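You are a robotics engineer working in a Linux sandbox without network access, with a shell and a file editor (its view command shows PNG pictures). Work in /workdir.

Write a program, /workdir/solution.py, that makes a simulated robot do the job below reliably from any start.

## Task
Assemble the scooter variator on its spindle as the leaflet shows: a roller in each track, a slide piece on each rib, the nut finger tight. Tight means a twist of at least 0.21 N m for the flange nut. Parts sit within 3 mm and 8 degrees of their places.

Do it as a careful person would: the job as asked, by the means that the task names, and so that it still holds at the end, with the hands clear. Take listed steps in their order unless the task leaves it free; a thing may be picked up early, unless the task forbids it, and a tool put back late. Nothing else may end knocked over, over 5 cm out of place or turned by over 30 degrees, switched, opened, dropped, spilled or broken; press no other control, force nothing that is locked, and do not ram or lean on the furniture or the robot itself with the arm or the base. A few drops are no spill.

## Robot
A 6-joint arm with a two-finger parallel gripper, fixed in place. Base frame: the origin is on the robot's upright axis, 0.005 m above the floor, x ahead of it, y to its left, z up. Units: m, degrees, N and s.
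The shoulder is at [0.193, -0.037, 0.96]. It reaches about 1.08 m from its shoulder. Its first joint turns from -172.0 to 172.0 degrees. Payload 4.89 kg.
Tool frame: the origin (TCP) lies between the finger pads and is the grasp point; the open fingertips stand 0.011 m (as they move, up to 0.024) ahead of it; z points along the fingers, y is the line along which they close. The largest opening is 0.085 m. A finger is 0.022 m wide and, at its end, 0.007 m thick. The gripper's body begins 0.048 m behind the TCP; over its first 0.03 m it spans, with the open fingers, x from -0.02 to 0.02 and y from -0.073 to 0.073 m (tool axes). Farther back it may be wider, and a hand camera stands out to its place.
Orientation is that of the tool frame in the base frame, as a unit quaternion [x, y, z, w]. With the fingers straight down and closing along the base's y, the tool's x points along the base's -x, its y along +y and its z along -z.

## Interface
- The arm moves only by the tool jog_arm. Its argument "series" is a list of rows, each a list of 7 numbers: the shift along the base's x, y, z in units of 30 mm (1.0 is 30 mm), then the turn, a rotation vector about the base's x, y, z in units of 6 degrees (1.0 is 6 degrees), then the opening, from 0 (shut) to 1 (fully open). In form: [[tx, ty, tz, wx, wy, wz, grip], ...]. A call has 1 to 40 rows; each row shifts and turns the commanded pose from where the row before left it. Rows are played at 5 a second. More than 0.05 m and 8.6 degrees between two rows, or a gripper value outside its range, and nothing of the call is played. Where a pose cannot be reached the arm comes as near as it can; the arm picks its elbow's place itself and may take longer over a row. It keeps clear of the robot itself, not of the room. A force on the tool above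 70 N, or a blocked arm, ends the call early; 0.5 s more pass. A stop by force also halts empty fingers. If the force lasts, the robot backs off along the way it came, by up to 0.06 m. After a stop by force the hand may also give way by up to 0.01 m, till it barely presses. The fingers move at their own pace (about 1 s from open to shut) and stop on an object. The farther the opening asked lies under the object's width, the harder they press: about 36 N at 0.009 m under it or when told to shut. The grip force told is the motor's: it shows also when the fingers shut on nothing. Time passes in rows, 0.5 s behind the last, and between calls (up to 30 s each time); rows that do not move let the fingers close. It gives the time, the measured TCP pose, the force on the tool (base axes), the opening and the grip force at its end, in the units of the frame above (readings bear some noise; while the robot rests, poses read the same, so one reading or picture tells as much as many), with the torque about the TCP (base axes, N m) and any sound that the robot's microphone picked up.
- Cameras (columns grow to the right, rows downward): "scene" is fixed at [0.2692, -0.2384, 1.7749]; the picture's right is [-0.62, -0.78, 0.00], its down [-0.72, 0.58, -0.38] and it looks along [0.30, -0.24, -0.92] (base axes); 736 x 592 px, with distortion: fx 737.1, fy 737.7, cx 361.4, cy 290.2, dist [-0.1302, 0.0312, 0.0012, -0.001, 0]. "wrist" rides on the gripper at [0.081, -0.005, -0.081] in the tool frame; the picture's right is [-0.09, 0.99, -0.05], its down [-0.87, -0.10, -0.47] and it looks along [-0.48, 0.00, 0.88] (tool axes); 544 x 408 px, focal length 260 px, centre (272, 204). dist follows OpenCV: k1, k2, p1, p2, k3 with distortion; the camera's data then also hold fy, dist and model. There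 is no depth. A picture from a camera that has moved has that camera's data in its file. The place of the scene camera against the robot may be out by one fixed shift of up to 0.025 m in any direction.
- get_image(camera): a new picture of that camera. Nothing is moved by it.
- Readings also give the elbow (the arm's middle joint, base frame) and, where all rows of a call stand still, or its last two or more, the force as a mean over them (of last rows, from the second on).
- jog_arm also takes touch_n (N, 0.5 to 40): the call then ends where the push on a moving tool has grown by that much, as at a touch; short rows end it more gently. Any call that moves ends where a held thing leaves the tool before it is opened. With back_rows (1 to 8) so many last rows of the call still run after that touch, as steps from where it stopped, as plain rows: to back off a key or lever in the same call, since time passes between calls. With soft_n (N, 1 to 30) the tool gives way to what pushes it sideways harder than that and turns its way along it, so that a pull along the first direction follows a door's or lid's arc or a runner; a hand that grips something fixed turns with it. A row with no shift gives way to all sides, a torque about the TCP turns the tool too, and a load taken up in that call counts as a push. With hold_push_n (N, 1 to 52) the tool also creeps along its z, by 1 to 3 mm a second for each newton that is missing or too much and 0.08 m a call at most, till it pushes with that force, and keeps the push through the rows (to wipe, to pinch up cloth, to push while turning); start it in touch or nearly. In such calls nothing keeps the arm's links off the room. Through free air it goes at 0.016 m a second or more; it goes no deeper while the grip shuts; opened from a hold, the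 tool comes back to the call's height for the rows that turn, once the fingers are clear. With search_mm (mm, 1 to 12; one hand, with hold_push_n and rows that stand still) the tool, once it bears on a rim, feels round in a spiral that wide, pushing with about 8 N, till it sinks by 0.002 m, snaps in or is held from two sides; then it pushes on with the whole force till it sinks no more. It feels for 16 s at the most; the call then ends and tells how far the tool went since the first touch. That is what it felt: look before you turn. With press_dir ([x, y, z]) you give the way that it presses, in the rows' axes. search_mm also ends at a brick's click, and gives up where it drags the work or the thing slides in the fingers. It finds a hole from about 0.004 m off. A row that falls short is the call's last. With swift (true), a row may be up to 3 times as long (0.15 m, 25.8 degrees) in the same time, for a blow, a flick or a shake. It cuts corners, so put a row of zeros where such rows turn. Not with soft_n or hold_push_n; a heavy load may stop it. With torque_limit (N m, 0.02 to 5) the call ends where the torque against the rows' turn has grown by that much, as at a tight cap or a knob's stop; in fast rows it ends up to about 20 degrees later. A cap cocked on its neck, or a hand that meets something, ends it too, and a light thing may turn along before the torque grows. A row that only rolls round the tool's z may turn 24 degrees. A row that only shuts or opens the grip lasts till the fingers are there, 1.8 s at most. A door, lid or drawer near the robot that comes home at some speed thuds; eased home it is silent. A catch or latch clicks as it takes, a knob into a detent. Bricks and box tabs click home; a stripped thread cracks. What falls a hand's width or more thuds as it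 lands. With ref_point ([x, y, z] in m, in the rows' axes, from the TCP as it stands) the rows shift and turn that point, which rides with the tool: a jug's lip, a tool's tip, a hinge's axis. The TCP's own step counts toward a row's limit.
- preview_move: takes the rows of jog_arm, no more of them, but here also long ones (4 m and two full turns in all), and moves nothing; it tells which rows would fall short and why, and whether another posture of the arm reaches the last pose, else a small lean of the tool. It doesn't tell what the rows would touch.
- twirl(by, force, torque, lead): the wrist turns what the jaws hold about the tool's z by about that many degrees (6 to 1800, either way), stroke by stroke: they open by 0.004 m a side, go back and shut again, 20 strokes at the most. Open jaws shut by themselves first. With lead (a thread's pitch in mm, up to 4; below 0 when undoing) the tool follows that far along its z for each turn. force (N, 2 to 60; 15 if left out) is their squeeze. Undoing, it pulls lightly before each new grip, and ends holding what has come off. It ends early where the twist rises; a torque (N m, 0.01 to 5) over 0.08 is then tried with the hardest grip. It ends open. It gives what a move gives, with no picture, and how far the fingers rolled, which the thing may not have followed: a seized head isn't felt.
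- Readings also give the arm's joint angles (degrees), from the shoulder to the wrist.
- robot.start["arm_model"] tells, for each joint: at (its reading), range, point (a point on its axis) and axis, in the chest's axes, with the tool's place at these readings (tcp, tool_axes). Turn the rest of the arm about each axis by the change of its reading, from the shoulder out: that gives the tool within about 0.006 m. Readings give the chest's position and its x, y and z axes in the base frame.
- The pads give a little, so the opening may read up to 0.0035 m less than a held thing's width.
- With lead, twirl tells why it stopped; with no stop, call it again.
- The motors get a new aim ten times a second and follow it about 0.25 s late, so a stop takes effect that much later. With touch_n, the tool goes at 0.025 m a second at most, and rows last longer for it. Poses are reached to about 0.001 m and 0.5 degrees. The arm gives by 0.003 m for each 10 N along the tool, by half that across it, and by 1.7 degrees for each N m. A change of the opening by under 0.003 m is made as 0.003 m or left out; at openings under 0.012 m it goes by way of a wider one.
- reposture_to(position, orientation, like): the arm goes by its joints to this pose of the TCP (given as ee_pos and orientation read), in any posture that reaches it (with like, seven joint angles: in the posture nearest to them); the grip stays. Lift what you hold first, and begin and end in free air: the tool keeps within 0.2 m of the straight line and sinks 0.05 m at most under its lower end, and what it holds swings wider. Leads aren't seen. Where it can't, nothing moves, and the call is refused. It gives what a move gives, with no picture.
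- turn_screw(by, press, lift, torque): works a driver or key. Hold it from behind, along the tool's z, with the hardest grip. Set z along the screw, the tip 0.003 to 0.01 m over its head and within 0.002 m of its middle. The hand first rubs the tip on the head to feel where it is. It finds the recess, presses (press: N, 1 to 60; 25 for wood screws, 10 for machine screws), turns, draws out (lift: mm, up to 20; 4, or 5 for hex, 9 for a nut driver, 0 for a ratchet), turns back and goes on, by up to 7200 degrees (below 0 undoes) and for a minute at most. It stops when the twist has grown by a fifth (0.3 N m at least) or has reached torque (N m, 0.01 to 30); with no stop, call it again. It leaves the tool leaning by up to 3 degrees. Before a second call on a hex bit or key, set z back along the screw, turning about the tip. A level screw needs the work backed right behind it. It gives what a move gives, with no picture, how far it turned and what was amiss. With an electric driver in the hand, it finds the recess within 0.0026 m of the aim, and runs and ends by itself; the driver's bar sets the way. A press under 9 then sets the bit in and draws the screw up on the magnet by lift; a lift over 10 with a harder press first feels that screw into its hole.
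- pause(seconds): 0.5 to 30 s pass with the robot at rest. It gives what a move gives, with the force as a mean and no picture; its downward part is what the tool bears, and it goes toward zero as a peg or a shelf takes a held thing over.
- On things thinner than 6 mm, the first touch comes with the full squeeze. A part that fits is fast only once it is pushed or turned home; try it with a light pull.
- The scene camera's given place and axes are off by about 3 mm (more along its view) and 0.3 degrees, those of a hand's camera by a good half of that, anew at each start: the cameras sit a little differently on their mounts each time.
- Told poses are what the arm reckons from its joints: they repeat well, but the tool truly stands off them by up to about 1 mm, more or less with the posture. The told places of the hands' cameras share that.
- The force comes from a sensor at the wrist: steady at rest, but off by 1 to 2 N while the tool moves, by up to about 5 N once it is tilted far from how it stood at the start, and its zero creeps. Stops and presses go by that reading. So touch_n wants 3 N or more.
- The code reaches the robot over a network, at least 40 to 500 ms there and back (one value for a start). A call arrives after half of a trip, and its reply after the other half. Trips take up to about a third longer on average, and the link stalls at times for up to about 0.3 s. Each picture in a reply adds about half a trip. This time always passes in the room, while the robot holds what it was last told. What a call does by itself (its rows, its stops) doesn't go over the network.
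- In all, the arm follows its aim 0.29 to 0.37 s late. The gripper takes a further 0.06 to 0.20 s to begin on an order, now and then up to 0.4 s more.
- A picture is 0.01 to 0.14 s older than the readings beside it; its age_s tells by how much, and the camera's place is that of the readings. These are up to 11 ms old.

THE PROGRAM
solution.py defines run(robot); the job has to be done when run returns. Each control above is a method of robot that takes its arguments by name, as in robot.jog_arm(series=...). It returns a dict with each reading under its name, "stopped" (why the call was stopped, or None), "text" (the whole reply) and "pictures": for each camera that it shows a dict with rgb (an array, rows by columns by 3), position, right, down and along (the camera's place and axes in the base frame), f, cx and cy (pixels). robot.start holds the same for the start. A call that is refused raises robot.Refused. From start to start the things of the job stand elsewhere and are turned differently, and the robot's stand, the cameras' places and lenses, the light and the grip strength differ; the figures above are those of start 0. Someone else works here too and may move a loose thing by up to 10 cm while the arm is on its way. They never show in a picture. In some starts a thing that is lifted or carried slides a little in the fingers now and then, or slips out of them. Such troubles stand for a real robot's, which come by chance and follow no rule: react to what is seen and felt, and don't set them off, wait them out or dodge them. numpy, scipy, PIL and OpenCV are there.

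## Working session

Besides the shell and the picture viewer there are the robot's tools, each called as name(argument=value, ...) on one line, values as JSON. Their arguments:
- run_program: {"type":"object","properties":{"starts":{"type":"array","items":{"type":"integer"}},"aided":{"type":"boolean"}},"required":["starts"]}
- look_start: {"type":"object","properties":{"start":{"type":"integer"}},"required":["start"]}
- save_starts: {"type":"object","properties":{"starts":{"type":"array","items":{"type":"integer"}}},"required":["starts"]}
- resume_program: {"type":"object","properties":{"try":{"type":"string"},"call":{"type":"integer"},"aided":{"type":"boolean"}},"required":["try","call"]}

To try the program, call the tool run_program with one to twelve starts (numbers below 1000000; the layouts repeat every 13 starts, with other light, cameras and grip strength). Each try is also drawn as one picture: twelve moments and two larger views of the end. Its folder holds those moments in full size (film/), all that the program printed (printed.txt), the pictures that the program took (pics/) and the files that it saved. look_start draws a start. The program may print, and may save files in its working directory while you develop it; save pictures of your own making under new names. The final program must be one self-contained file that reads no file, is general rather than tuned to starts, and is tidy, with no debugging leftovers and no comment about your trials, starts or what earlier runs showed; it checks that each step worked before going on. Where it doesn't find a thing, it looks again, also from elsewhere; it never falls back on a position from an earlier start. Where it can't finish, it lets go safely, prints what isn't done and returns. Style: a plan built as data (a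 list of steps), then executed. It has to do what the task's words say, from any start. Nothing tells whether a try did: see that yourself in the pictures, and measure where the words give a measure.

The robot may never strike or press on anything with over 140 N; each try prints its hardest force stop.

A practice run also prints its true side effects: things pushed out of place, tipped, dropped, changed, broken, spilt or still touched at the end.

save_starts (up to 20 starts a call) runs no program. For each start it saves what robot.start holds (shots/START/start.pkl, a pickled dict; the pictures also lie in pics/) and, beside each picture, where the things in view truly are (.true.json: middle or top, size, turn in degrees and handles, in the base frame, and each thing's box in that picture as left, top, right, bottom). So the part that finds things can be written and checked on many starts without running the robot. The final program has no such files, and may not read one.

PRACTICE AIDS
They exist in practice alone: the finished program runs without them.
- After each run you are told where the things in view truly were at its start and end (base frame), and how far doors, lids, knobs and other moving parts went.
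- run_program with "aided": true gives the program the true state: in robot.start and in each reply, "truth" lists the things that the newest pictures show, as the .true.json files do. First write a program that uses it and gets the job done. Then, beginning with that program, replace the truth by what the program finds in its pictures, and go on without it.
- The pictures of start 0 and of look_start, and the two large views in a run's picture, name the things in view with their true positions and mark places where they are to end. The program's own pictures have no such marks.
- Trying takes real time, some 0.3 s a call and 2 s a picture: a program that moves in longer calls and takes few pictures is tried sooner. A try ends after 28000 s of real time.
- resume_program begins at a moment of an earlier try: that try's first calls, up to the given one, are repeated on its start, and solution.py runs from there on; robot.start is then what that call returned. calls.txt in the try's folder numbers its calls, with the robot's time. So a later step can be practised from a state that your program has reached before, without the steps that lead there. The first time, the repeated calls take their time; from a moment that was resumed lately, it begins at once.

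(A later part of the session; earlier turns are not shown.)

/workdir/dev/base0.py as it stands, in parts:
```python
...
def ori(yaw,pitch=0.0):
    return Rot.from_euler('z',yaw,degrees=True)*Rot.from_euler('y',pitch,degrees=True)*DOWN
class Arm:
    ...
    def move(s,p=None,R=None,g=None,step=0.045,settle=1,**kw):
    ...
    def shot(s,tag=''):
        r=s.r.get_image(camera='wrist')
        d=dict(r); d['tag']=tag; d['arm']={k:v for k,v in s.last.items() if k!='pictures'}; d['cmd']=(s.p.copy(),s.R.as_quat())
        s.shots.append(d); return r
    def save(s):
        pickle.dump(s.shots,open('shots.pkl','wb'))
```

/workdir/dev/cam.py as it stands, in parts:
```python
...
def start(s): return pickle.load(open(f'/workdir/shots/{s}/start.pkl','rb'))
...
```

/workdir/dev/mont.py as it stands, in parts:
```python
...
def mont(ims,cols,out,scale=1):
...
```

View /workdir/v/a.png

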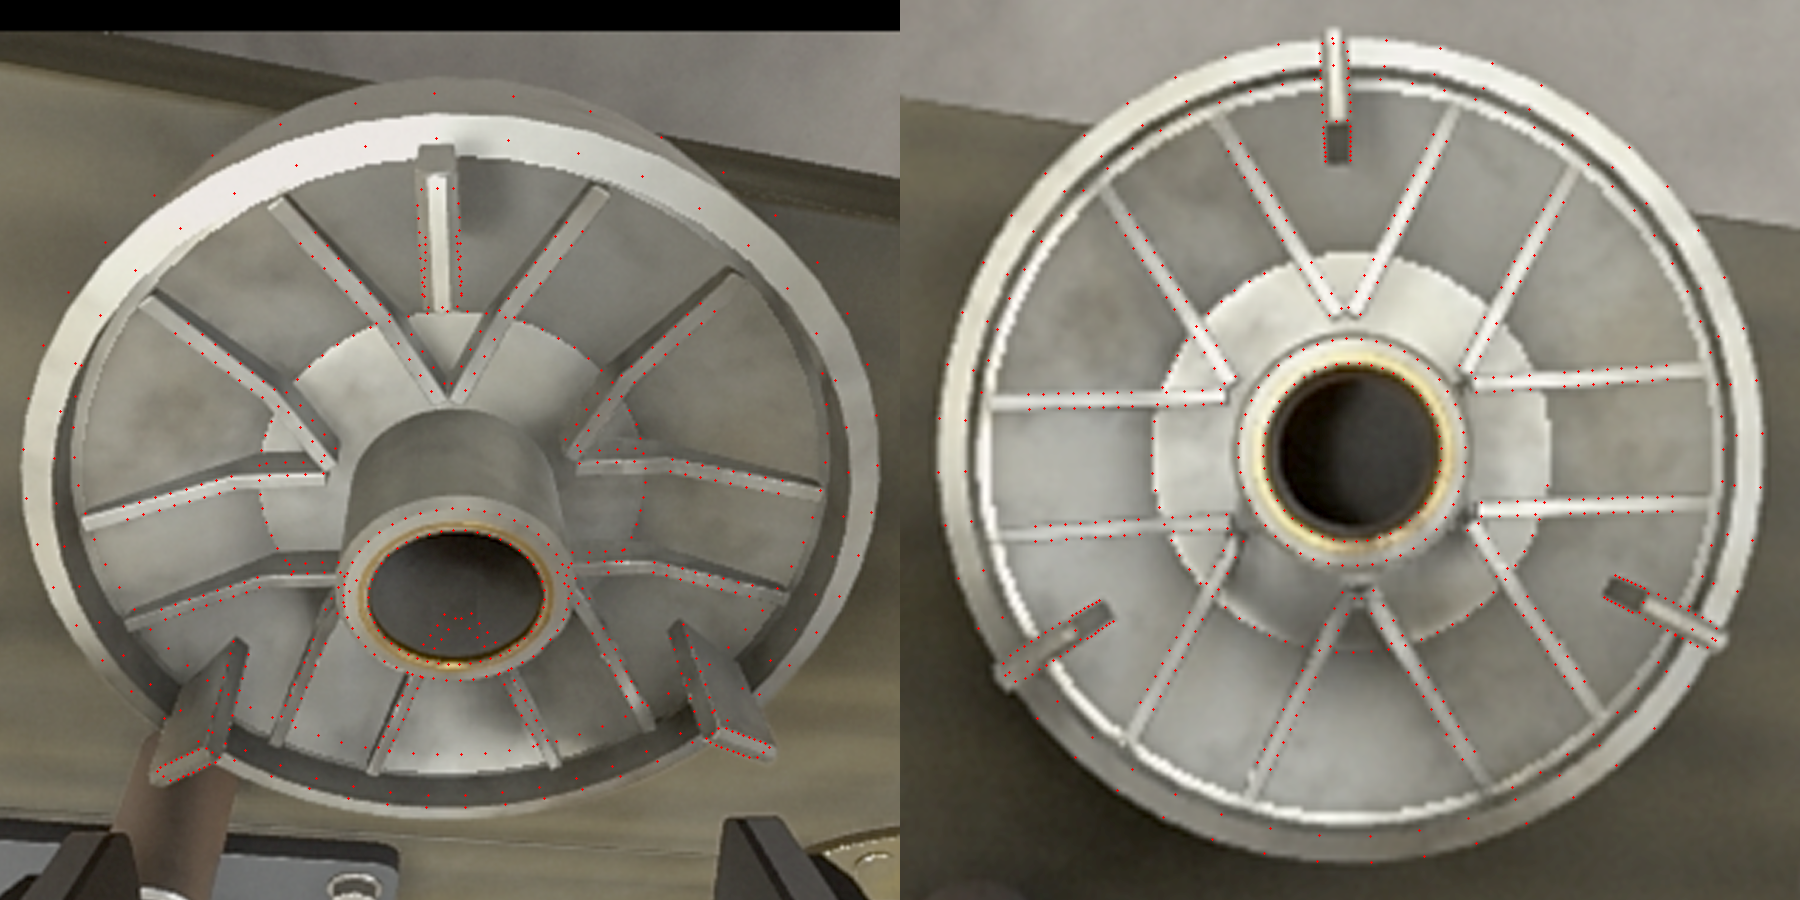

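```bash
cd /workdir; cat dev/base0.py > solution.py; cat >> solution.py <<'E'
def run(robot):
    a=Arm(robot)
    a.move([0.76,-0.04,0.9],ori(0)); a.move([0.76,-0.04,0.81]); a.shot('0')
    for d in ([.0002,0,0],)*5+([-.0002,0,0],)*5+([0,.0002,0],)*5+([0,-.0002,0],)*5:
        a.move(a.p+d,settle=0); a.shot(str(d))
    for d in ([0,0,-.002],)*3+([0,0,.002],)*3:
        a.move(a.p+d,settle=0); a.shot(str(d))
    p=a.p.copy()
    for d in ([.03,0,.03],[-.03,0,.03],[0,.03,.03],[0,-.03,.03]):
        for st in (0.04,0.004):
            a.move(p+d); a.move(p+[0,0,.03]); a.move(p,step=st,settle=0); a.shot(str(d)+str(st))
    for d in ([.003,0,0],[-.003,0,0],[0,.003,0],[0,-.003,0]):
        a.move(p+d); a.move(p,settle=0); a.shot('back'+str(d))
    a.last=robot.pause(seconds=10); a.shot('pause')
    a.save()
E
cat > dev/m4.py <<'E'
import cv2,pickle,numpy as np,sys,glob
from scipy.spatial.transform import Rotation as Rot
np.set_printoptions(suppress=True)
sys.path.insert(0,'/workdir')
from dev.cam import *
S=pickle.load(open(sorted(glob.glob('runs/*'))[-1]+'/shots.pkl','rb'))
p0=S[0]['pictures']['wrist']; e0=np.array(S[0]['arm']['ee_pos'])
def im(p):
    g=cv2.cvtColor(top(p,[0.75,-0.04],0.754,0.04,0.0004),cv2.COLOR_BGR2GRAY).astype(np.float32); return g-cv2.GaussianBlur(g,(0,0),8)
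r=im(p0)
for s in S:
    p=dict(s['pictures']['wrist']); e=np.array(s['arm']['ee_pos']); cp=p['position']-p0['position']+e0
    p['position']=p0['position']+[0,0,e[2]-e0[2]]
    W=cv2.findTransformECC(r,im(p),np.eye(2,3,dtype=np.float32),cv2.MOTION_TRANSLATION)[1]
    c=S[0]['cmd'][0]
    print('%-26s'%s['tag'],'cmd',((s['cmd'][0]-c)*1e3).round(1),'ee',((e-c)*1e3).round(1),'cam',((cp-c)*1e3).round(1),'img',(W[::-1,2]*0.4+(e0-c)[:2]*1e3).round(2),((p['along']-p0['along'])*1e3).round(1))
E
```

```text
(no output)
```

run_program(starts=[3], aided=true)

```text
start 3: the program ran to its end; ended at 111 s after 101 calls; force stops 0; side effects: none; picture: runs/006_start3/film.png
truly, at the start (base frame, m): steel drive bush middle [0.696, 0.168, 0.761], turned -45.0 degrees; sliding pulley middle [0.629, 0.222, 0.764], turned 151.0 degrees; green roller middle [0.719, -0.013, 0.762], turned 49.0 degrees; green roller middle [0.62, -0.136, 0.752], turned -49.0 degrees; green roller middle [0.703, -0.156, 0.752], turned -19.0 degrees; green roller middle [0.872, -0.157, 0.752], turned 28.0 degrees; green roller middle [0.874, 0.196, 0.752], turned -44.0 degrees; green roller middle [0.686, 0.068, 0.752], turned 174.0 degrees; gold ramp plate middle [0.855, 0.305, 0.751], turned 137.0 degrees; white slide piece middle [0.658, 0.134, 0.752], turned -35.0 degrees; white slide piece middle [0.78, 0.254, 0.752], turned 41.0 degrees; white slide piece middle [0.917, 0.156, 0.752], turned 104.0 degrees; black thrust washer middle [0.714, -0.102, 0.757], turned -87.0 degrees; flange nut middle [0.612, 0.083, 0.75], turned -162.0 degrees
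truly, at the end (base frame, m): steel drive bush middle [0.696, 0.168, 0.761], turned -45.0 degrees; sliding pulley middle [0.629, 0.222, 0.764], turned 151.0 degrees; green roller middle [0.719, -0.013, 0.762], turned 49.0 degrees; green roller middle [0.62, -0.136, 0.752], turned -49.0 degrees; green roller middle [0.703, -0.156, 0.752], turned -19.0 degrees; green roller middle [0.874, 0.196, 0.752], turned -44.0 degrees; green roller middle [0.686, 0.068, 0.752], turned 174.0 degrees; gold ramp plate middle [0.855, 0.305, 0.751], turned 137.0 degrees; white slide piece middle [0.658, 0.134, 0.752], turned -35.0 degrees; white slide piece middle [0.78, 0.254, 0.752], turned 41.0 degrees; white slide piece middle [0.917, 0.156, 0.752], turned 104.0 degrees; black thrust washer middle [0.714, -0.102, 0.757], turned -87.0 degrees; flange nut middle [0.612, 0.083, 0.75], turned -162.0 degrees; scooter variator leaflet middle [1.055, 0.072, 0.878], turned -105.0 degrees
```

```bash
cd /workdir; python3 dev/m4.py
```

```text
0                          cmd [0. 0. 0.] ee [0.5 0.  0.1] cam [0.5 0.  0.1] img [ 0.5 -0. ] [0. 0. 0.]
[0.0002, 0, 0]             cmd [0.2 0.  0. ] ee [0.4 0.1 0.2] cam [0.4 0.  0.2] img [0.47 0.01] [-0.1  0.   0. ]
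[0.0002, 0, 0]             cmd [0.4 0.  0. ] ee [0.5 0.  0.2] cam [0.4 0.  0.2] img [0.47 0.  ] [-0.1  0.   0. ]
[0.0002, 0, 0]             cmd [0.6 0.  0. ] ee [0.4 0.  0.2] cam [0.4 0.  0.2] img [0.46 0.05] [-0.1  0.   0. ]
[0.0002, 0, 0]             cmd [0.8 0.  0. ] ee [0.5 0.  0.2] cam [0.4 0.  0.2] img [0.46 0.02] [-0.1  0.   0. ]
[0.0002, 0, 0]             cmd [1. 0. 0.] ee [ 1.7  0.1 -0.8] cam [ 1.4  0.  -0.6] img [ 1.61 -0.23] [-0.2  0.2  0. ]
[-0.0002, 0, 0]            cmd [0.8 0.  0. ] ee [ 1.7  0.  -0.6] cam [ 1.4  0.  -0.6] img [ 1.52 -0.25] [-0.2  0.2  0. ]
[-0.0002, 0, 0]            cmd [0.6 0.  0. ] ee [ 1.7  0.  -0.6] cam [ 1.4  0.  -0.6] img [ 1.53 -0.26] [-0.2  0.2  0. ]
[-0.0002, 0, 0]            cmd [0.4 0.  0. ] ee [ 1.7  0.  -0.6] cam [ 1.4  0.  -0.6] img [ 1.53 -0.27] [-0.2  0.2  0. ]
[-0.0002, 0, 0]            cmd [0.2 0.  0. ] ee [ 0.5  0.1 -0.5] cam [ 0.5  0.3 -0.6] img [0.57 0.08] [-0.3  0.2  0. ]
[-0.0002, 0, 0]            cmd [0. 0. 0.] ee [ 0.5  0.2 -0.6] cam [ 0.5  0.3 -0.6] img [0.61 0.07] [-0.3  0.2  0. ]
[0, 0.0002, 0]             cmd [0.  0.2 0. ] ee [ 0.5  0.2 -0.6] cam [ 0.5  0.3 -0.6] img [0.6  0.08] [-0.3  0.2  0. ]
[0, 0.0002, 0]             cmd [0.  0.4 0. ] ee [ 0.5  0.2 -0.6] cam [ 0.5  0.3 -0.6] img [0.61 0.07] [-0.3  0.2  0. ]
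[0, 0.0002, 0]             cmd [0.  0.6 0. ] ee [ 0.5  0.2 -0.6] cam [ 0.5  0.3 -0.6] img [0.6  0.08] [-0.3  0.2  0. ]
[0, 0.0002, 0]             cmd [0.  0.8 0. ] ee [ 0.   1.  -0.5] cam [-0.2  0.9 -0.5] img [-0.13  0.88] [-0.1  0.2  0. ]
[0, 0.0002, 0]             cmd [0. 1. 0.] ee [ 0.   1.  -0.5] cam [-0.2  0.8 -0.5] img [-0.11  0.85] [-0.1  0.2  0. ]
[0, -0.0002, 0]            cmd [0.  0.8 0. ] ee [ 0.   1.  -0.5] cam [-0.2  0.9 -0.5] img [-0.11  0.86] [-0.1  0.2  0. ]
[0, -0.0002, 0]            cmd [0.  0.6 0. ] ee [ 0.   1.  -0.5] cam [-0.2  0.8 -0.5] img [-0.12  0.86] [-0.1  0.2  0. ]
[0, -0.0002, 0]            cmd [0.  0.4 0. ] ee [ 0.2  0.2 -0.6] cam [ 0.3  0.4 -0.4] img [0.43 0.23] [-0.1  0.3 -0.1]
[0, -0.0002, 0]            cmd [0.  0.2 0. ] ee [ 0.2  0.4 -0.4] cam [ 0.3  0.4 -0.4] img [0.36 0.29] [-0.1  0.2  0. ]
[0, -0.0002, 0]            cmd [0. 0. 0.] ee [ 0.1  0.4 -0.4] cam [ 0.3  0.4 -0.4] img [0.38 0.3 ] [-0.1  0.2  0. ]
[0, 0, -0.002]             cmd [ 0.  0. -2.] ee [ 0.6  0.4 -2.5] cam [ 0.3  0.4 -2.6] img [0.37 0.38] [0.2 0.  0.1]
[0, 0, -0.002]             cmd [ 0.  0. -4.] ee [ 0.7  0.2 -4.3] cam [ 0.4  0.5 -4.4] img [0.33 0.25] [-0.3  0.4  0. ]
[0, 0, -0.002]             cmd [ 0.  0. -6.] ee [ 0.3  0.5 -6.4] cam [ 0.4  0.4 -6.5] img [0.31 0.3 ] [-0.1  0.4  0. ]
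[0, 0, 0.002]              cmd [ 0.  0. -4.] ee [ 0.6  0.4 -4.4] cam [ 0.5  0.5 -4.6] img [0.47 0.31] [0.  0.5 0. ]
[0, 0, 0.002]              cmd [ 0.  0. -2.] ee [ 0.5  0.4 -2.2] cam [ 0.5  0.6 -2.3] img [0.35 0.36] [0.2 0.5 0.1]
[0, 0, 0.002]              cmd [0. 0. 0.] ee [ 0.2  0.4 -0.3] cam [ 0.4  0.6 -0.1] img [0.47 0.45] [-0.1  0.5 -0.1]
[0.03, 0, 0.03]0.04        cmd [0. 0. 0.] ee [0.5 0.4 0. ] cam [ 0.4  0.5 -0.1] img [0.35 0.35] [0.  0.5 0. ]
[0.03, 0, 0.03]0.004       cmd [0. 0. 0.] ee [ 0.   0.1 -0.6] cam [ 0.2  0.2 -0.5] img [ 0.26 -0.02] [0.  0.5 0. ]
[-0.03, 0, 0.03]0.04       cmd [0. 0. 0.] ee [ 0.5 -0.1 -0.5] cam [ 0.3  0.1 -0.6] img [ 0.22 -0.11] [0.  0.5 0. ]
[-0.03, 0, 0.03]0.004      cmd [0. 0. 0.] ee [ 0.3  0.3 -0.8] cam [ 0.3  0.3 -1. ] img [0.21 0.28] [0.1 0.2 0.1]
[0, 0.03, 0.03]0.04        cmd [0. 0. 0.] ee [ 0.   0.4 -0.8] cam [ 0.   0.3 -1.4] img [-0.25  0.23] [0.2 0.2 0.1]
[0, 0.03, 0.03]0.004       cmd [0. 0. 0.] ee [ 0.4 -0.1 -0.9] cam [ 0.5 -0.1 -1.2] img [ 0.33 -0.16] [0.1 0.2 0.1]
[0, -0.03, 0.03]0.04       cmd [0. 0. 0.] ee [ 0.4  0.  -1.5] cam [ 0.4  0.1 -1.4] img [ 0.38 -0.12] [0.  0.5 0. ]
[0, -0.03, 0.03]0.004      cmd [0. 0. 0.] ee [ 0.4 -0.2 -1.9] cam [ 0.2 -0.1 -2.3] img [ 0.06 -0.4 ] [0.2 0.3 0.1]
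back[0.003, 0, 0]          cmd [0. 0. 0.] ee [ 0.3  0.2 -2.1] cam [ 0.3  0.4 -2.2] img [0.32 0.08] [0.3 0.3 0.1]
back[-0.003, 0, 0]         cmd [0. 0. 0.] ee [ 0.  -0.2 -2. ] cam [ 0.1  0.1 -2.2] img [-0.   -0.18] [0.1 0.3 0.1]
back[0, 0.003, 0]          cmd [0. 0. 0.] ee [ 0.2  0.2 -2.2] cam [ 0.   0.  -2.2] img [ 0.06 -0.21] [0.1 0.3 0.1]
back[0, -0.003, 0]         cmd [0. 0. 0.] ee [ 0.1 -0.1 -1.9] cam [ 0.2  0.1 -2.1] img [ 0.18 -0.19] [0.1 0.3 0.1]
pause                      cmd [0. 0. 0.] ee [ 0.  -0.1 -1.9] cam [ 0.2  0.1 -2.1] img [ 0.16 -0.25] [0.1 0.3 0.1]
```

```bash
cd /workdir; df -h . | tail -1; mkdir -p src; cat > src/a_geom.py <<'E'
"""Assembles the scooter variator on its spindle, in the leaflet's order.

Lengths are millimetres and angles degrees, in the robot's base frame. Each part has an
edge model at nominal size; poses, the common scale, all heights and the hand camera's
mounting error are measured anew by fitting those models to pictures.
"""
import itertools
from dataclasses import dataclass, field

import cv2
import numpy as np
from scipy.spatial.transform import Rotation

EX, EY, UP = np.eye(3)


class Failed(Exception):
    """A step cannot be finished."""


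# ------------------------------------------------------------------ geometry

def unit(v):
    return v / np.maximum(np.linalg.norm(v, axis=-1, keepdims=True), 1e-9)


def wrap(angle, period=360.0):
    return (angle + period / 2) % period - period / 2


def heading(angle):
    return np.array([np.cos(np.radians(angle)), np.sin(np.radians(angle)), 0.0])


def bearing(v):
    return float(np.degrees(np.arctan2(v[1], v[0])))


def apart(a, b):
    """Horizontal distance."""
    return float(np.hypot(a[0] - b[0], a[1] - b[1]))


def angle_between(a, b):
    return float(np.degrees(np.arctan2(np.linalg.norm(np.cross(a, b)), a @ b)))


def turn(rotvec):
    return cv2.Rodrigues(np.radians(np.asarray(rotvec, float)))[0]


def rotvec_of(matrix):
    return Rotation.from_matrix(matrix).as_rotvec(degrees=True)


def swing(a, b):
    """The shortest rotation that takes direction a to direction b."""
    return turn(unit(np.cross(a, b)) * angle_between(a, b))


def downward(yaw):
    """Tool axes with the fingers down and the hand camera looking toward the bearing yaw."""
    return turn(UP * yaw) @ np.diag([-1.0, 1.0, -1.0])


def lean_and_yaw(axes):
    """Splits tool axes so that axes = turn(lean) @ downward(yaw)."""
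    lean = swing(-UP, axes[:, 2])
    return rotvec_of(lean), bearing(-lean.T @ axes[:, 0])


class Pose:
    def __init__(self, p, axes=None):
        self.p = np.array(p, float)
        self.axes = np.eye(3) if axes is None else axes

    def __matmul__(self, other):
        return Pose(self.to_world(other.p), self.axes @ other.axes)

    def inverse(self):
        return Pose(-self.p @ self.axes, self.axes.T)

    def to_world(self, points):
        return np.asarray(points) @ self.axes.T + self.p

    def to_local(self, points):
        return (points - self.p) @ self.axes

    def shifted(self, by):
        return Pose(self.p + by, self.axes)

    @property
    def yaw(self):
        return bearing(self.axes[:, 0])

    @property
    def tilt(self):
        return angle_between(self.axes[:, 2], UP)


@dataclass
class Solid:
    """A prism with a rounded rectangular section, standing on its pose's origin."""
    pose: Pose
    height: float
    radius: float = 0.0
    half: tuple = (0.0, 0.0)

    def placed(self, pose, scale):
        return Solid(pose @ Pose(self.pose.p * scale, self.pose.axes), self.height * scale,
                     self.radius * scale, (self.half[0] * scale, self.half[1] * scale))

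    def distance(self, points):
        """Signed distance of points from the solid."""
        def outside(a, b):
            return np.hypot(np.maximum(a, 0), np.maximum(b, 0)) + np.minimum(np.maximum(a, b), 0)

        q = self.pose.to_local(points)
        section = outside(abs(q[..., 0]) - self.half[0], abs(q[..., 1]) - self.half[1])
        return outside(section - self.radius, abs(q[..., 2] - self.height / 2) - self.height / 2)


def cylinder(radius, low, high, at=(0, 0)):
    return Solid(Pose([at[0], at[1], low]), high - low, radius)


def clearance(points, solids, enough=30.0):
    """The least distance between the points and the solids, capped at enough."""
    centre = points.mean(0)
    spread = np.linalg.norm(points - centre, axis=1).max()
    least = enough
    for solid in solids:
        if solid.distance(centre) - spread < least:
            least = min(least, solid.distance(points).min())
    return float(least)


E
cat > src/b_shapes.py <<'E'
# ------------------------------------------------------------------ models of the parts
# An edge sample is a row: point, tangent, the normals of its two faces, kind, weight.

SHARP, OUTLINE = 0, 1


def line(a, b, first=UP, second=UP, kind=SHARP, weight=1.0, step=1.6):
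    a, b = np.array(a, float), np.array(b, float)
    count = max(2, int(np.linalg.norm(b - a) / step))
    points = a + (b - a) * np.linspace(0, 1, count + 2)[1:-1, None]
    return np.c_[points, np.tile([*unit(b - a), *first, *second, kind, weight], (count, 1))]


def circle(radius, z, face=UP, side=0, kind=SHARP, weight=1.0, count=24, arc=(0, 360), at=(0, 0)):
    """A level circle between a flat face and a wall that faces out (side 1) or in (-1)."""
    out = np.array([heading(a) for a in np.linspace(*arc, 2 * count + 1)[1::2]])
    flat = np.tile(face, (count, 1))
    return np.c_[out * radius + [*at, z], np.cross(UP, out), flat, out * side if side else flat,
                 np.tile([kind, weight], (count, 1))]


def around(count, edges, start=0.0):
    """The edges repeated evenly about the z axis."""
    edges = np.vstack(edges)
    return np.vstack([np.c_[(edges[:, :12].reshape(-1, 3) @ turn(UP * a).T).reshape(-1, 12),
                            edges[:, 12:]] for a in start + np.arange(count) * 360 / count])


def barrel(radius, low, high, weight=1.0, step=2.0):
    """The outline of an upright cylinder's wall."""
    return around(40, [line([radius, 0, low], [radius, 0, high], heading(-4.5), heading(4.5),
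                            OUTLINE, weight, step)])


def box(half):
    edges = []
    for i, j, k in ((0, 1, 2), (1, 2, 0), (2, 0, 1)):
        for a, b in itertools.product((-1, 1), repeat=2):
            first, second, along = a * np.eye(3)[i], b * np.eye(3)[j], np.eye(3)[k]
            edges.append(line((first + second - along) * half, (first + second + along) * half,
                              first, second))
    return np.vstack(edges)


@dataclass(eq=False)
class Kind:
    """A kind of part. Its z axis is its axis of symmetry, upright when it stands."""
    name: str
    edges: np.ndarray
    solids: list
    period: float = 0.0       # turn about z after which it looks the same; 0 if round
    colour: tuple = None      # mix of red, green and blue in which it alone stands out

    def __post_init__(self):
        self.edges = np.vstack(self.edges)
        points = self.edges[:, :3]
        self.radius = np.hypot(points[:, 0], points[:, 1]).max()
        self.low = min(s.pose.p[2] for s in self.solids)
        self.high = max(s.pose.p[2] + s.height for s in self.solids)


BASE_HALF, BASE_TOP, BOLT_AT, DISC_TOP, SPINDLE_TOP = 62.0, 5.6, 52.3, 38.0, 95.8
TRACK_FLOOR, RIB_TOP, RIB_INNER, RIB_OUTER = 11.0, 38.0, 34.0, 42.5
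ROLLER_RADIUS, ROLLER_HALF = 7.55, 6.2
SLIDER_HALF, SLOT_HALF, SLOT_TOP = np.array([5.75, 4.8, 8.1]), 1.65, 1.3
NOTCH_INNER, NOTCH_HALF = 30.0, 5.25

BASE = Kind("spindle base", [
    circle(45.9, 28.6, count=72), circle(4.65, SPINDLE_TOP, count=16), barrel(5.7, 42, 80, step=4),
    around(4, [line([BASE_HALF, -55, BASE_TOP], [BASE_HALF, 55, BASE_TOP], weight=0.6, step=6),
               circle(5.0, 10.5, count=10, at=(BOLT_AT, BOLT_AT))])],
    [Solid(Pose([0, 0, 0]), BASE_TOP, 0, (BASE_HALF, BASE_HALF)), cylinder(46, 0, 29),
     cylinder(36, 0, 33), cylinder(20, 0, DISC_TOP), cylinder(6, 0, SPINDLE_TOP),
     *(cylinder(6.5, 0, 10.5, (a * BOLT_AT, b * BOLT_AT)) for a in (-1, 1) for b in (-1, 1))],
    period=90)
BUSH = Kind("drive bush", [
    circle(9.5, 33.1, side=1, count=32), circle(6.35, 32.9), barrel(9.6, 0, 33, 0.5, 4),
    circle(9.5, 0, -UP, 1, weight=0.3), circle(6.35, 0.2, -UP)],
    [cylinder(9.6, 0, 33.2)])
PULLEY = Kind("sliding pulley", [
    circle(46.2, 26.5, count=60), circle(43.3, 26.5, count=48, weight=0.6),
    circle(12.4, 32.1), circle(9.7, 32.1),
    around(6, [line([26, y, 16.8], [39, y, 24.2], weight=0.7, step=3)
               for y in (-8.5, -6.8, 6.8, 8.5)], start=30),
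    around(3, [line([RIB_INNER, y, 37.8], [RIB_OUTER, y, 37.8]) for y in (-1.3, 1.3)]
           + [line([x, y, low], [x, y, 37.8], EX * out, EY * np.sign(y), OUTLINE, step=2.5)
              for x, low, out in ((RIB_INNER, 18, -1), (RIB_OUTER, 26, 1)) for y in (-1.3, 1.3)])],
    [cylinder(46, 0, 26.5), cylinder(12.5, 0, 32.1),
     *(Solid(Pose(heading(a) * 38.2, turn(UP * a)), RIB_TOP, 0, (4.3, 1.3)) for a in (0, 120, 240))],
    period=120)
ROLLER = Kind("roller", [
    circle(ROLLER_RADIUS - 0.2, ROLLER_HALF - 0.1, UP, 1, OUTLINE),
    circle(ROLLER_RADIUS - 0.2, 0.1 - ROLLER_HALF, -UP, 1, OUTLINE),
    barrel(ROLLER_RADIUS, -ROLLER_HALF, ROLLER_HALF, step=1.3)],
    [cylinder(ROLLER_RADIUS, -ROLLER_HALF, ROLLER_HALF)], colour=(-1.6, 1.4, 0.2))
PLATE = Kind("ramp plate", [
    circle(12.0, 13.2), circle(6.25, 13.2, count=16),
    around(3, [circle(41.9, 3.2, count=20, arc=(9, 111)),
               line([NOTCH_INNER, -NOTCH_HALF, 3.2], [NOTCH_INNER, NOTCH_HALF, 3.2]),
               *(line([NOTCH_INNER, y, 3.2], [41.5, y, 3.2]) for y in (-NOTCH_HALF, NOTCH_HALF))])],
    [cylinder(42, 0, 3.2), cylinder(12, 0, 13.3)], period=120)
SLIDER = Kind("slide piece", [box(SLIDER_HALF)],
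              [Solid(Pose([0, 0, -SLIDER_HALF[2]]), 2 * SLIDER_HALF[2], 0, SLIDER_HALF[:2])],
              period=180)
WASHER = Kind("thrust washer", [
    circle(12.4, 1.5, UP, 1, OUTLINE, count=40), circle(12.4, -1.5, -UP, 1, OUTLINE, count=40),
    circle(6.4, 1.5, UP, -1, OUTLINE), circle(6.4, -1.5, -UP, -1, OUTLINE)],
    [cylinder(12.5, -1.5, 1.5)])
NUT = Kind("flange nut", [
    circle(11.95, 1.9, side=1, count=32, weight=0.7), circle(6.1, 12.6),
    around(6, [line([9.0, -5.2, 12.6], [9.0, 5.2, 12.6], UP, EX, step=2)]),
    circle(11.95, 0, -UP, count=32), circle(6.4, 0, -UP)],
    [cylinder(12, 0, 2.2), cylinder(9.8, 0, 12.6)], period=60)


@dataclass(eq=False)
class Part:
    kind: Kind
    pose: Pose
    scale: float
    quality: float = 0.0      # share of the model's visible edges found in the pictures
    spoilt_grips: list = field(default_factory=list)

    def at(self, pose):
        return Part(self.kind, pose, self.scale)

    def solids(self):
        return [s.placed(self.pose, self.scale) for s in self.kind.solids]

    def centre(self):
        return self.pose.to_world(UP * (self.kind.low + self.kind.high) / 2 * self.scale)

    def hull(self):
        """Points on the rims of the part's solids."""
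        out = np.array([heading(a) for a in np.arange(7.5, 360, 15)])
        return np.vstack([s.pose.to_world(out * s.radius + np.sign(out) * [*s.half, 0] + UP * z)
                          for s in self.solids() for z in (0, s.height)])

    def foot(self):
        return self.hull()[:, 2].min()

    def resting(self, height):
        """The same part, moved up or down so that it rests at that height."""
        return self.at(self.pose.shifted(UP * (height - self.foot())))


# ------------------------------------------------------------------ model of the hand

FULL_OPENING, PAD_HALF, PAD_THICK = 85.0, 11.0, 7.5


def tip_reach(opening):
    """How far the fingertips stand ahead of the TCP; the fingers swing on parallel links."""
    return float(np.sqrt(57.5 ** 2 - (opening / 2 - 5.5) ** 2)) - 33.3


def finger_sections(opening):
    """One finger from its tip back, as (z, half width in x, inner y, outer y)."""
    tip, y = tip_reach(opening), opening / 2
    return [(tip, PAD_HALF, y, y + PAD_THICK), (tip - 20, PAD_HALF, y, y + PAD_THICK + 1),
            (tip - 36, PAD_HALF, y, y + 13), (tip - 39, 19.5, y, y + 16),
            (tip - 47, 19.5, y, y + 32), (-62, 19.5, 0, max(63, y + 32)), (-80, 19.5, 0, 68)]


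def finger_points(opening):
    """Points on both fingers and their links, in the tool frame."""
    sections = np.array(finger_sections(opening))
    levels = np.vstack([np.linspace(a, b, 3, endpoint=False) for a, b in zip(sections, sections[1:])])
    return np.array([[x * half, side * y, z] for z, half, inner, outer in levels
                     for x in (-1, -0.5, 0, 0.5, 1) for y in (inner, outer) for side in (-1, 1)])


def body_points():
    """Points on the hand's body, its camera and the arm's last link, in the tool frame."""
    ring = np.array([heading(a) for a in range(0, 360, 30)])
    camera = itertools.product((58, 80, 102), (-20, 0, 22), (-64, -104))
    plug = itertools.product((-62,), (-18, 18), (-82, -120))
    return np.vstack([*(ring * 42 + UP * z for z in (-80, -130, -180)), ring * 50 - UP * 240,
                      list(camera), list(plug)])


BODY_POINTS = body_points()


E
cat > src/c_vision.py <<'E'
# ------------------------------------------------------------------ pictures and model fitting

CHANNELS = np.array([[0.33, 0.34, 0.33], [0.9, 0, -0.9], [-0.6, 1.2, -0.6]], np.float32)
FAINT_EDGE = 2.5              # grey levels per pixel


def sample(image, pixels, how=cv2.INTER_LINEAR):
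    """The image's values at a two-dimensional array of pixel positions."""
    return cv2.remap(image, np.ascontiguousarray(pixels, np.float32), None, how)


class View:
    """A picture with its camera. For the hand camera, mount is the camera's pose in the tool."""

    def __init__(self, picture, tool=None, mount=None, opening=FULL_OPENING):
        self.rgb = picture["rgb"]
        self.focal = np.array([picture["f"], picture.get("fy") or picture["f"]], float)
        self.middle = np.array([picture["cx"], picture["cy"]]) - 0.5
        self.distortion = picture.get("dist")
        self.told = camera_pose(picture)
        self.tool, self.mount = tool, mount
        self.free = np.zeros(self.rgb.shape[:2], np.uint8)
        self.free[3:-3, 3:-3] = 1
        if tool is not None:
            self._mask_fingers(opening)

    @property
    def camera(self):
        return self.told if self.tool is None else self.tool @ self.mount

    def _mask_fingers(self, opening):
        sections = finger_sections(opening)[:-1]
        for side, pair in itertools.product((-1, 1), zip(sections, sections[1:])):
            corners = [[x * (half + 1.5), side * y, z + 1.5] for z, half, inner, outer in pair
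                       for x in (-1, 1) for y in (inner - 1, outer + 2)]
            outline = self.project(self.tool.to_world(corners)).round().astype(np.int32)
            cv2.fillConvexPoly(self.free, cv2.convexHull(outline), 0)

    def project(self, points):
        q = self.camera.to_local(points)
        flat = np.clip(q[..., :2] / np.maximum(q[..., 2:], 1e-3), -4, 4)
        if self.distortion is not None:
            k1, k2, p1, p2, k3 = self.distortion
            x, y = flat[..., 0], flat[..., 1]
            r2 = x * x + y * y
            gain = 1 + r2 * (k1 + r2 * (k2 + r2 * k3))
            bent = np.stack([x * gain + 2 * p1 * x * y + p2 * (r2 + 2 * x * x),
                             y * gain + 2 * p2 * x * y + p1 * (r2 + 2 * y * y)], -1)
            flat = np.where(r2[..., None] < 2, bent, flat)
        return flat * self.focal + self.middle

    def shows(self, points):
        """Which points fall in the picture and beside the fingers."""
        return sample(self.free, self.project(np.atleast_2d(points))[None], cv2.INTER_NEAREST)[0] > 0

    def window(self, pixels, margin, colour):
        """Gradients (x, y) around the pixels, with the window's corner."""
        size = np.array(self.rgb.shape[1::-1])
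        low = np.clip(pixels.min(0) - margin, 0, size - 8).astype(int)
        high = np.clip(pixels.max(0) + margin, low + 8, size).astype(int)
        cut = np.s_[low[1]:high[1], low[0]:high[0]]
        mix = CHANNELS if colour is None else np.array([colour, [0] * 3, [0] * 3], np.float32)
        image = cv2.GaussianBlur(self.rgb[cut].astype(np.float32) @ mix.T, (0, 0), 0.7)
        free = self.free[cut][..., None]
        return cv2.Scharr(image, -1, 1, 0) / 32 * free, cv2.Scharr(image, -1, 0, 1) / 32 * free, low

    def colours(self, points):
        return sample(self.rgb, self.project(points)[None])[0].astype(float)


def camera_pose(picture):
    axes = np.array([picture["right"], picture["down"], picture["along"]], float).T
    return Pose(np.array(picture["position"]) * 1000, Rotation.from_matrix(axes).as_matrix())


def hidden(points, eye, solids):
    """Which points the solids hide from the eye."""
    steps = np.r_[np.arange(1.5, 30, 1.5), np.arange(30, 110, 4)]
    rays = points[:, None] + unit(eye - points)[:, None] * steps[:, None]
    middle = rays.mean(0)
    spread = np.linalg.norm(points - points.mean(0), axis=1).max()
    blocked = np.zeros(len(points), bool)
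    for solid in solids:
        if solid.distance(middle).min() <= spread:
            blocked |= solid.distance(rays).min(1) < -0.4
    return blocked


def visible_edges(part, view, screens=()):
    """Points, pixels, picture normals and weights of the part's edges that the view shows."""
    edges, eye = part.kind.edges, view.camera.p
    sight = unit(part.pose.to_local(eye) - edges[:, :3] * part.scale)
    first, second = (sight * edges[:, 6:9]).sum(1) > 0, (sight * edges[:, 9:12]).sum(1) > 0
    facing = np.where(edges[:, 12] == OUTLINE, first ^ second, first | second)
    edges, sight = edges[facing], sight[facing]
    points = part.pose.to_world(edges[:, :3] * part.scale)
    seen = view.shows(points)
    if seen.any():
        seen &= ~hidden(points, eye, part.solids()[1:] + list(screens))
    points, edges, sight = points[seen], edges[seen], sight[seen]
    pixels = view.project(points)
    along = unit(view.project(points + 0.1 * edges[:, 3:6] @ part.pose.axes.T) - pixels)
    weights = edges[:, 13] * np.linalg.norm(np.cross(sight, edges[:, 3:6]), axis=1)
    return points, pixels, np.c_[-along[:, 1], along[:, 0]], weights


def edge_field(gx, gy):
    """Edge direction as a doubled-angle vector whose length saturates with contrast."""
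    xx, yy, xy = (gx * gx).sum(2), (gy * gy).sum(2), (gx * gy).sum(2)
    power = xx + yy + 1e-6
    return np.dstack([xx - yy, 2 * xy]) / (power + 2 * FAINT_EDGE * np.sqrt(power))[..., None]


def search(guesses, views, reach, step, screens=()):
    """Slides each guess sideways to where its edges match best; returns them best first."""
    grid = np.arange(-int(reach / step), int(reach / step) + 1) * step
    shifts = np.array([[x, y, 0] for x in grid for y in grid if np.hypot(x, y) <= reach + 0.1])
    scores, weight = np.zeros((len(guesses), len(shifts))), np.zeros(len(guesses))
    centre = guesses[0].centre()
    for view in views:
        offsets = view.project(centre + shifts) - view.project(centre)
        if not view.shows(centre + shifts).any():
            continue
        gx, gy, corner = view.window(view.project(guesses[0].hull()), abs(offsets).max() + 30,
                                     guesses[0].kind.colour)
        directions = cv2.GaussianBlur(edge_field(gx, gy), (0, 0), 0.7)
        for i, guess in enumerate(guesses):
            _, pixels, normals, weights = visible_edges(guess, view, screens)
            if len(pixels):
                x, y = normals.T
                wanted = np.c_[x * x - y * y, 2 * x * y] * weights[:, None]
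                found = sample(directions, pixels - corner + offsets[:, None])
                scores[i] += found.reshape(len(shifts), -1) @ wanted.ravel()
                weight[i] += weights.sum()
    scores /= weight[:, None] + 5
    found = [Part(g.kind, g.pose.shifted(shifts[s.argmax()]), g.scale, s.max())
             for g, s in zip(guesses, scores)]
    return sorted(found, key=lambda part: -part.quality)


def match_edges(part, view, span, screens):
    """Looks across each model edge for the picture's edge.

    Returns the points, the pixels that each would move across its edge for a millimetre of
    shift, the offsets found (pixels), how sure each find is, and the samples' weights.
    """
    points, pixels, normals, weights = visible_edges(part, view, screens)
    if len(points) < 4:
        return np.zeros((0, 3)), np.zeros((0, 3)), np.zeros(0), np.zeros(0), np.zeros(0)
    gx, gy, corner = view.window(pixels, span + 6, part.kind.colour)
    steps = np.arange(-span - 0.5, span + 0.6, 0.5)
    probe = pixels[:, None] - corner + normals[:, None] * steps[:, None]
    gx, gy = sample(gx, probe, cv2.INTER_CUBIC), sample(gy, probe, cv2.INTER_CUBIC)
    nx, ny = normals[:, 0, None, None], normals[:, 1, None, None]
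    across, along = np.linalg.norm(gx * nx + gy * ny, axis=2), np.linalg.norm(gy * nx - gx * ny, axis=2)
    peak = np.zeros(across.shape, bool)
    peak[:, 1:-1] = (across[:, 1:-1] > across[:, :-2]) & (across[:, 1:-1] >= across[:, 2:])
    strength = np.maximum(across - along, 0) * peak
    best = np.clip((np.sqrt(strength) * np.exp(-0.5 * (steps / span) ** 2)).argmax(1), 1, len(steps) - 2)
    rows = np.arange(len(points))
    before, at, after = (across[rows, best + k] for k in (-1, 0, 1))
    offsets = steps[best] + np.clip(0.25 * (after - before) / np.maximum(2 * at - before - after, 1e-6),
                                    -0.5, 0.5)
    sure = strength[rows, best] ** 2 / (strength[rows, best] ** 2 + FAINT_EDGE ** 2)
    slopes = np.stack([((view.project(points + 0.1 * e) - pixels) * normals).sum(1) * 10
                       for e in np.eye(3)], 1)
    return points, slopes, offsets, sure, weights


def rate(part, views, screens=()):
    """The share of the part's visible edges that the pictures confirm."""
    found, total = 0.0, 3.0
    for view in views:
        _, _, offsets, sure, weights = match_edges(part, view, 1.5, screens)
        found += (weights * sure * np.exp(-0.5 * (offsets / 0.8) ** 2)).sum()
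        total += weights.sum()
    return found / total


def fit(guess, views, screens=(), shift=(5, 5, 0.7), twist=(0.01, 0.01, 10), growth=1e-5,
        frame=np.eye(3), spans=(3, 2, 1.5, 1.5, 1), mount=None):
    """Refines a part's pose on its edges in several views.

    shift, twist (along frame's axes) and growth say how far the guess may be off. With mount,
    the hand camera's pose in the tool is refined too, in place.
    """
    part = guess.at(guess.pose)
    slack = np.r_[shift, np.radians(twist), growth, [] if mount is None else [3, 3, 0.001, .01, .01, .01]]
    gone = np.zeros(len(slack))
    for span in spans:
        matrix, vector = np.diag(slack ** -2.0), -gone / slack ** 2
        for view in views:
            points, slopes, offsets, sure, weights = match_edges(part, view, span, screens)
            arms = points - part.pose.p
            rows = np.c_[slopes @ frame, np.cross(arms, slopes) @ frame, (arms * slopes).sum(1)]
            if mount is not None:
                rows = np.c_[rows, -slopes @ view.tool.axes,
                             -np.cross(points - view.camera.p, slopes) @ view.tool.axes]
            trusted = rows.T * (2 * weights * sure / (1 + (offsets / (0.45 * span)) ** 2))
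            matrix += trusted @ rows
            vector += trusted @ offsets
        change = np.linalg.solve(matrix, vector)
        gone += change
        part.pose = Pose(part.pose.p + frame @ change[:3],
                         turn(np.degrees(frame @ change[3:6])) @ part.pose.axes)
        part.scale *= 1 + change[6]
        if mount is not None:
            mount.p = mount.p + change[7:10]
            mount.axes = turn(np.degrees(change[10:])) @ mount.axes
    part.quality = rate(part, views, screens)
    return part


def best_fit(guesses, views, reach, screens=(), keep=3, step=1.2, **slack):
    """Searches from all guesses, refines the most promising and returns the best."""
    found = search(guesses, views, reach, step, screens)[:keep]
    return max((fit(part, views, screens, **slack) for part in found), key=lambda part: part.quality)


def peaks(score, spacing, count):
    """Indices of the highest local maxima of a map, best first."""
    score, found = score.astype(np.float32), []
    for _ in range(count):
        row, column = np.unravel_index(score.argmax(), score.shape)
        found.append((row, column))
        cv2.circle(score, (int(column), int(row)), int(spacing), float(score.min()), -1)
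    return found


def ring_mean(image, inner, outer):
    """Each pixel's mean over the ring between two radii (pixels)."""
    span = np.arange(-int(outer), int(outer) + 1)
    radius = np.hypot(*np.meshgrid(span, span))
    kernel = ((radius >= inner) & (radius <= outer)).astype(np.float32)
    return cv2.filter2D(image.astype(np.float32), -1, kernel / kernel.sum())


def find_base(view, height):
    """The spindle base in the scene picture, with its y axis turned toward the leaflet."""
    eye, along, cell = view.camera.p, view.camera.axes[:, 2], 4.0
    span = np.arange(-600, 600, cell)
    ground = eye + along * (height - eye[2]) / along[2] + np.dstack(np.broadcast_arrays(*np.meshgrid(span, span), 0))
    rgb = np.log(sample(view.rgb, view.project(ground + UP * 30)) + 10.0)
    grey, blue = rgb.mean(2), rgb[..., 2] - rgb[..., 0]
    disc, rim = (10 / cell, 40 / cell), (49 / cell, 60 / cell)
    mottle = np.sqrt(np.maximum(ring_mean(grey ** 2, *disc) - ring_mean(grey, *disc) ** 2, 0))
    score = (ring_mean(grey, *disc) - np.maximum(ring_mean(grey, *rim), ring_mean(grey, 65 / cell, 95 / cell))
             - mottle + ring_mean(blue, *rim) - ring_mean(blue, 90 / cell, 110 / cell))
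    base = max((best_fit([Part(BASE, Pose(ground[at], turn(UP * yaw)), scale)
                          for yaw in range(0, 90, 5) for scale in (0.94, 0.98, 1.02, 1.06)],
                         [view], 10, step=2, growth=0.03, shift=(5, 5, 0.01))
                for at in peaks(score, 60 / cell, 3)), key=lambda part: part.quality)

    def whiteness(pose):
        patch = pose.to_world([[x, y, 0] for x in range(-100, 200, 15) for y in range(200, 380, 15)])
        patch = patch[view.shows(patch)]
        return np.percentile(view.colours(patch).min(1), 75) if len(patch) > 20 else 0

    base.pose = max((base.pose @ Pose([0, 0, 0], turn(UP * a)) for a in (0, 90, 180, 270)), key=whiteness)
    return base


E
cat > dev/lib.py <<'E'
import glob,sys,os,pickle,json,time
sys.path.insert(0,'/workdir')
exec(compile(''.join(open(f).read() for f in sorted(glob.glob('/workdir/src/*.py'))),'solution','exec'))
from dev.mont import mont
from dev.cam import start,truth
np.set_printoptions(suppress=True,linewidth=160,precision=2)
def overlay(parts,view,size=300,screens=(),margin=10,gamma=0.8,text=''):
    if not isinstance(parts,list): parts=[parts]
    u=view.project(parts[0].hull()); c=(u.min(0)+u.max(0))/2; h=max(np.ptp(u,axis=0))/2+margin; z=size/2/h
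    im=cv2.warpAffine(np.ascontiguousarray(view.rgb[...,::-1]),np.array([[z,0,(h-c[0])*z],[0,z,(h-c[1])*z]]),(size,size),flags=cv2.INTER_CUBIC)
    im=(255*(im/255)**gamma).astype(np.uint8)
    for p in parts:
        for q in (visible_edges(p,view,screens)[1]-c+h)*z: cv2.circle(im,(int(round(q[0])),int(round(q[1]))),1 if size>=250 else 0,(0,0,255),-1)
    cv2.putText(im,text,(3,14),0,0.45,(0,255,255),1)
    return im
E
cat > dev/t_scene.py <<'E'
from lib import *
ims=[]
for s in sorted((int(s) for s in os.listdir('shots')),key=lambda s:(s%13,s)):
    v=View(start(s)['pictures']['scene']); t=time.time()
    b=find_base(v,745); print(s,s%13,b.pose.p.round(),round(b.pose.yaw,1),round(b.scale,3),round(b.quality,2),round(time.time()-t,1))
    ims.append(overlay(b,v,200,text=str(s)))
mont(ims,8,'v/a.png')
E
python3 dev/t_scene.py
```

```text
/dev/vda        252G  1.6G   80G   2% /
0 0 [ 687. -450.  745.] -143.5 1.008 0.86 0.8
13 0 [ 542. -104.  745.] 124.0 1.061 0.11 0.8
1300 0 [ 684. -463.  745.] -143.4 1.02 0.8 0.8
1 1 [744. 187. 745.] -99.2 0.984 0.89 0.8
14 1 [951. 529. 745.] 74.8 1.001 0.22 0.8
1301 1 [752. 191. 745.] -99.4 0.984 0.86 0.8
2 2 [310. 152. 745.] -135.2 1.063 0.12 0.8
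15 2 [ 414. -270.  745.] 26.7 0.936 0.17 0.8
1302 2 [803.  44. 745.] -104.3 1.03 0.85 0.8
3 3 [1222. -131.  745.] 75.4 1.019 0.19 0.8
16 3 [781. 134. 745.] -99.9 1.035 0.83 0.8
1303 3 [786. 110. 745.] -99.6 1.058 0.82 0.8
4 4 [959. 748. 745.] -94.3 0.937 0.19 0.8
17 4 [344. -82. 745.] -155.7 1.058 0.17 0.8
1304 4 [796. 247. 745.] -92.6 1.076 0.84 0.8
5 5 [886. 203. 745.] -94.8 1.006 0.89 0.8
18 5 [878. 196. 745.] -94.6 1.004 0.89 0.8
1305 5 [1335.  701.  745.] 104.2 1.062 0.21 0.8
6 6 [856. 227. 745.] -96.4 1.02 0.86 0.8
19 6 [858. 226. 745.] -96.6 1.023 0.87 0.9
1306 6 [1067.  387.  745.] -110.1 0.942 0.27 0.8
7 7 [806. 190. 745.] -100.0 1.021 0.88 0.9
20 7 [812. 204. 745.] -99.9 1.021 0.88 0.8
1307 7 [1268.  315.  745.] 168.6 1.054 0.25 0.8
8 8 [-230.  506.  745.] -38.3 0.934 0.16 0.8
21 8 [-163.  874.  745.] -20.5 0.935 0.3 0.8
1308 8 [153. 630. 745.] 51.5 0.981 0.89 0.8
9 9 [ 616. -422.  745.] -91.8 1.044 0.88 0.8
22 9 [ 620. -417.  745.] -91.4 1.047 0.87 0.8
1309 9 [ 625. -393.  745.] -91.0 1.051 0.85 0.8
130009 9 [ 612. -410.  745.] -91.6 1.047 0.89 0.8
10 10 [816. 113. 745.] -75.5 0.987 0.88 0.8
23 10 [934. 503. 745.] -109.7 1.05 0.21 0.8
1310 10 [570. 481. 745.] -178.5 1.057 0.13 0.8
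11 11 [308. 435. 745.] -71.7 0.944 0.18 0.8
24 11 [875.  69. 745.] -102.3 1.008 0.86 0.8
1311 11 [1314. -451.  745.] -12.6 1.046 0.22 0.8
12 12 [803. 318. 745.] -90.7 1.045 0.85 0.8
25 12 [1209.  147.  745.] 4.3 0.972 0.26 0.8
1312 12 [1266.   78.  745.] -14.9 1.025 0.21 0.8
```

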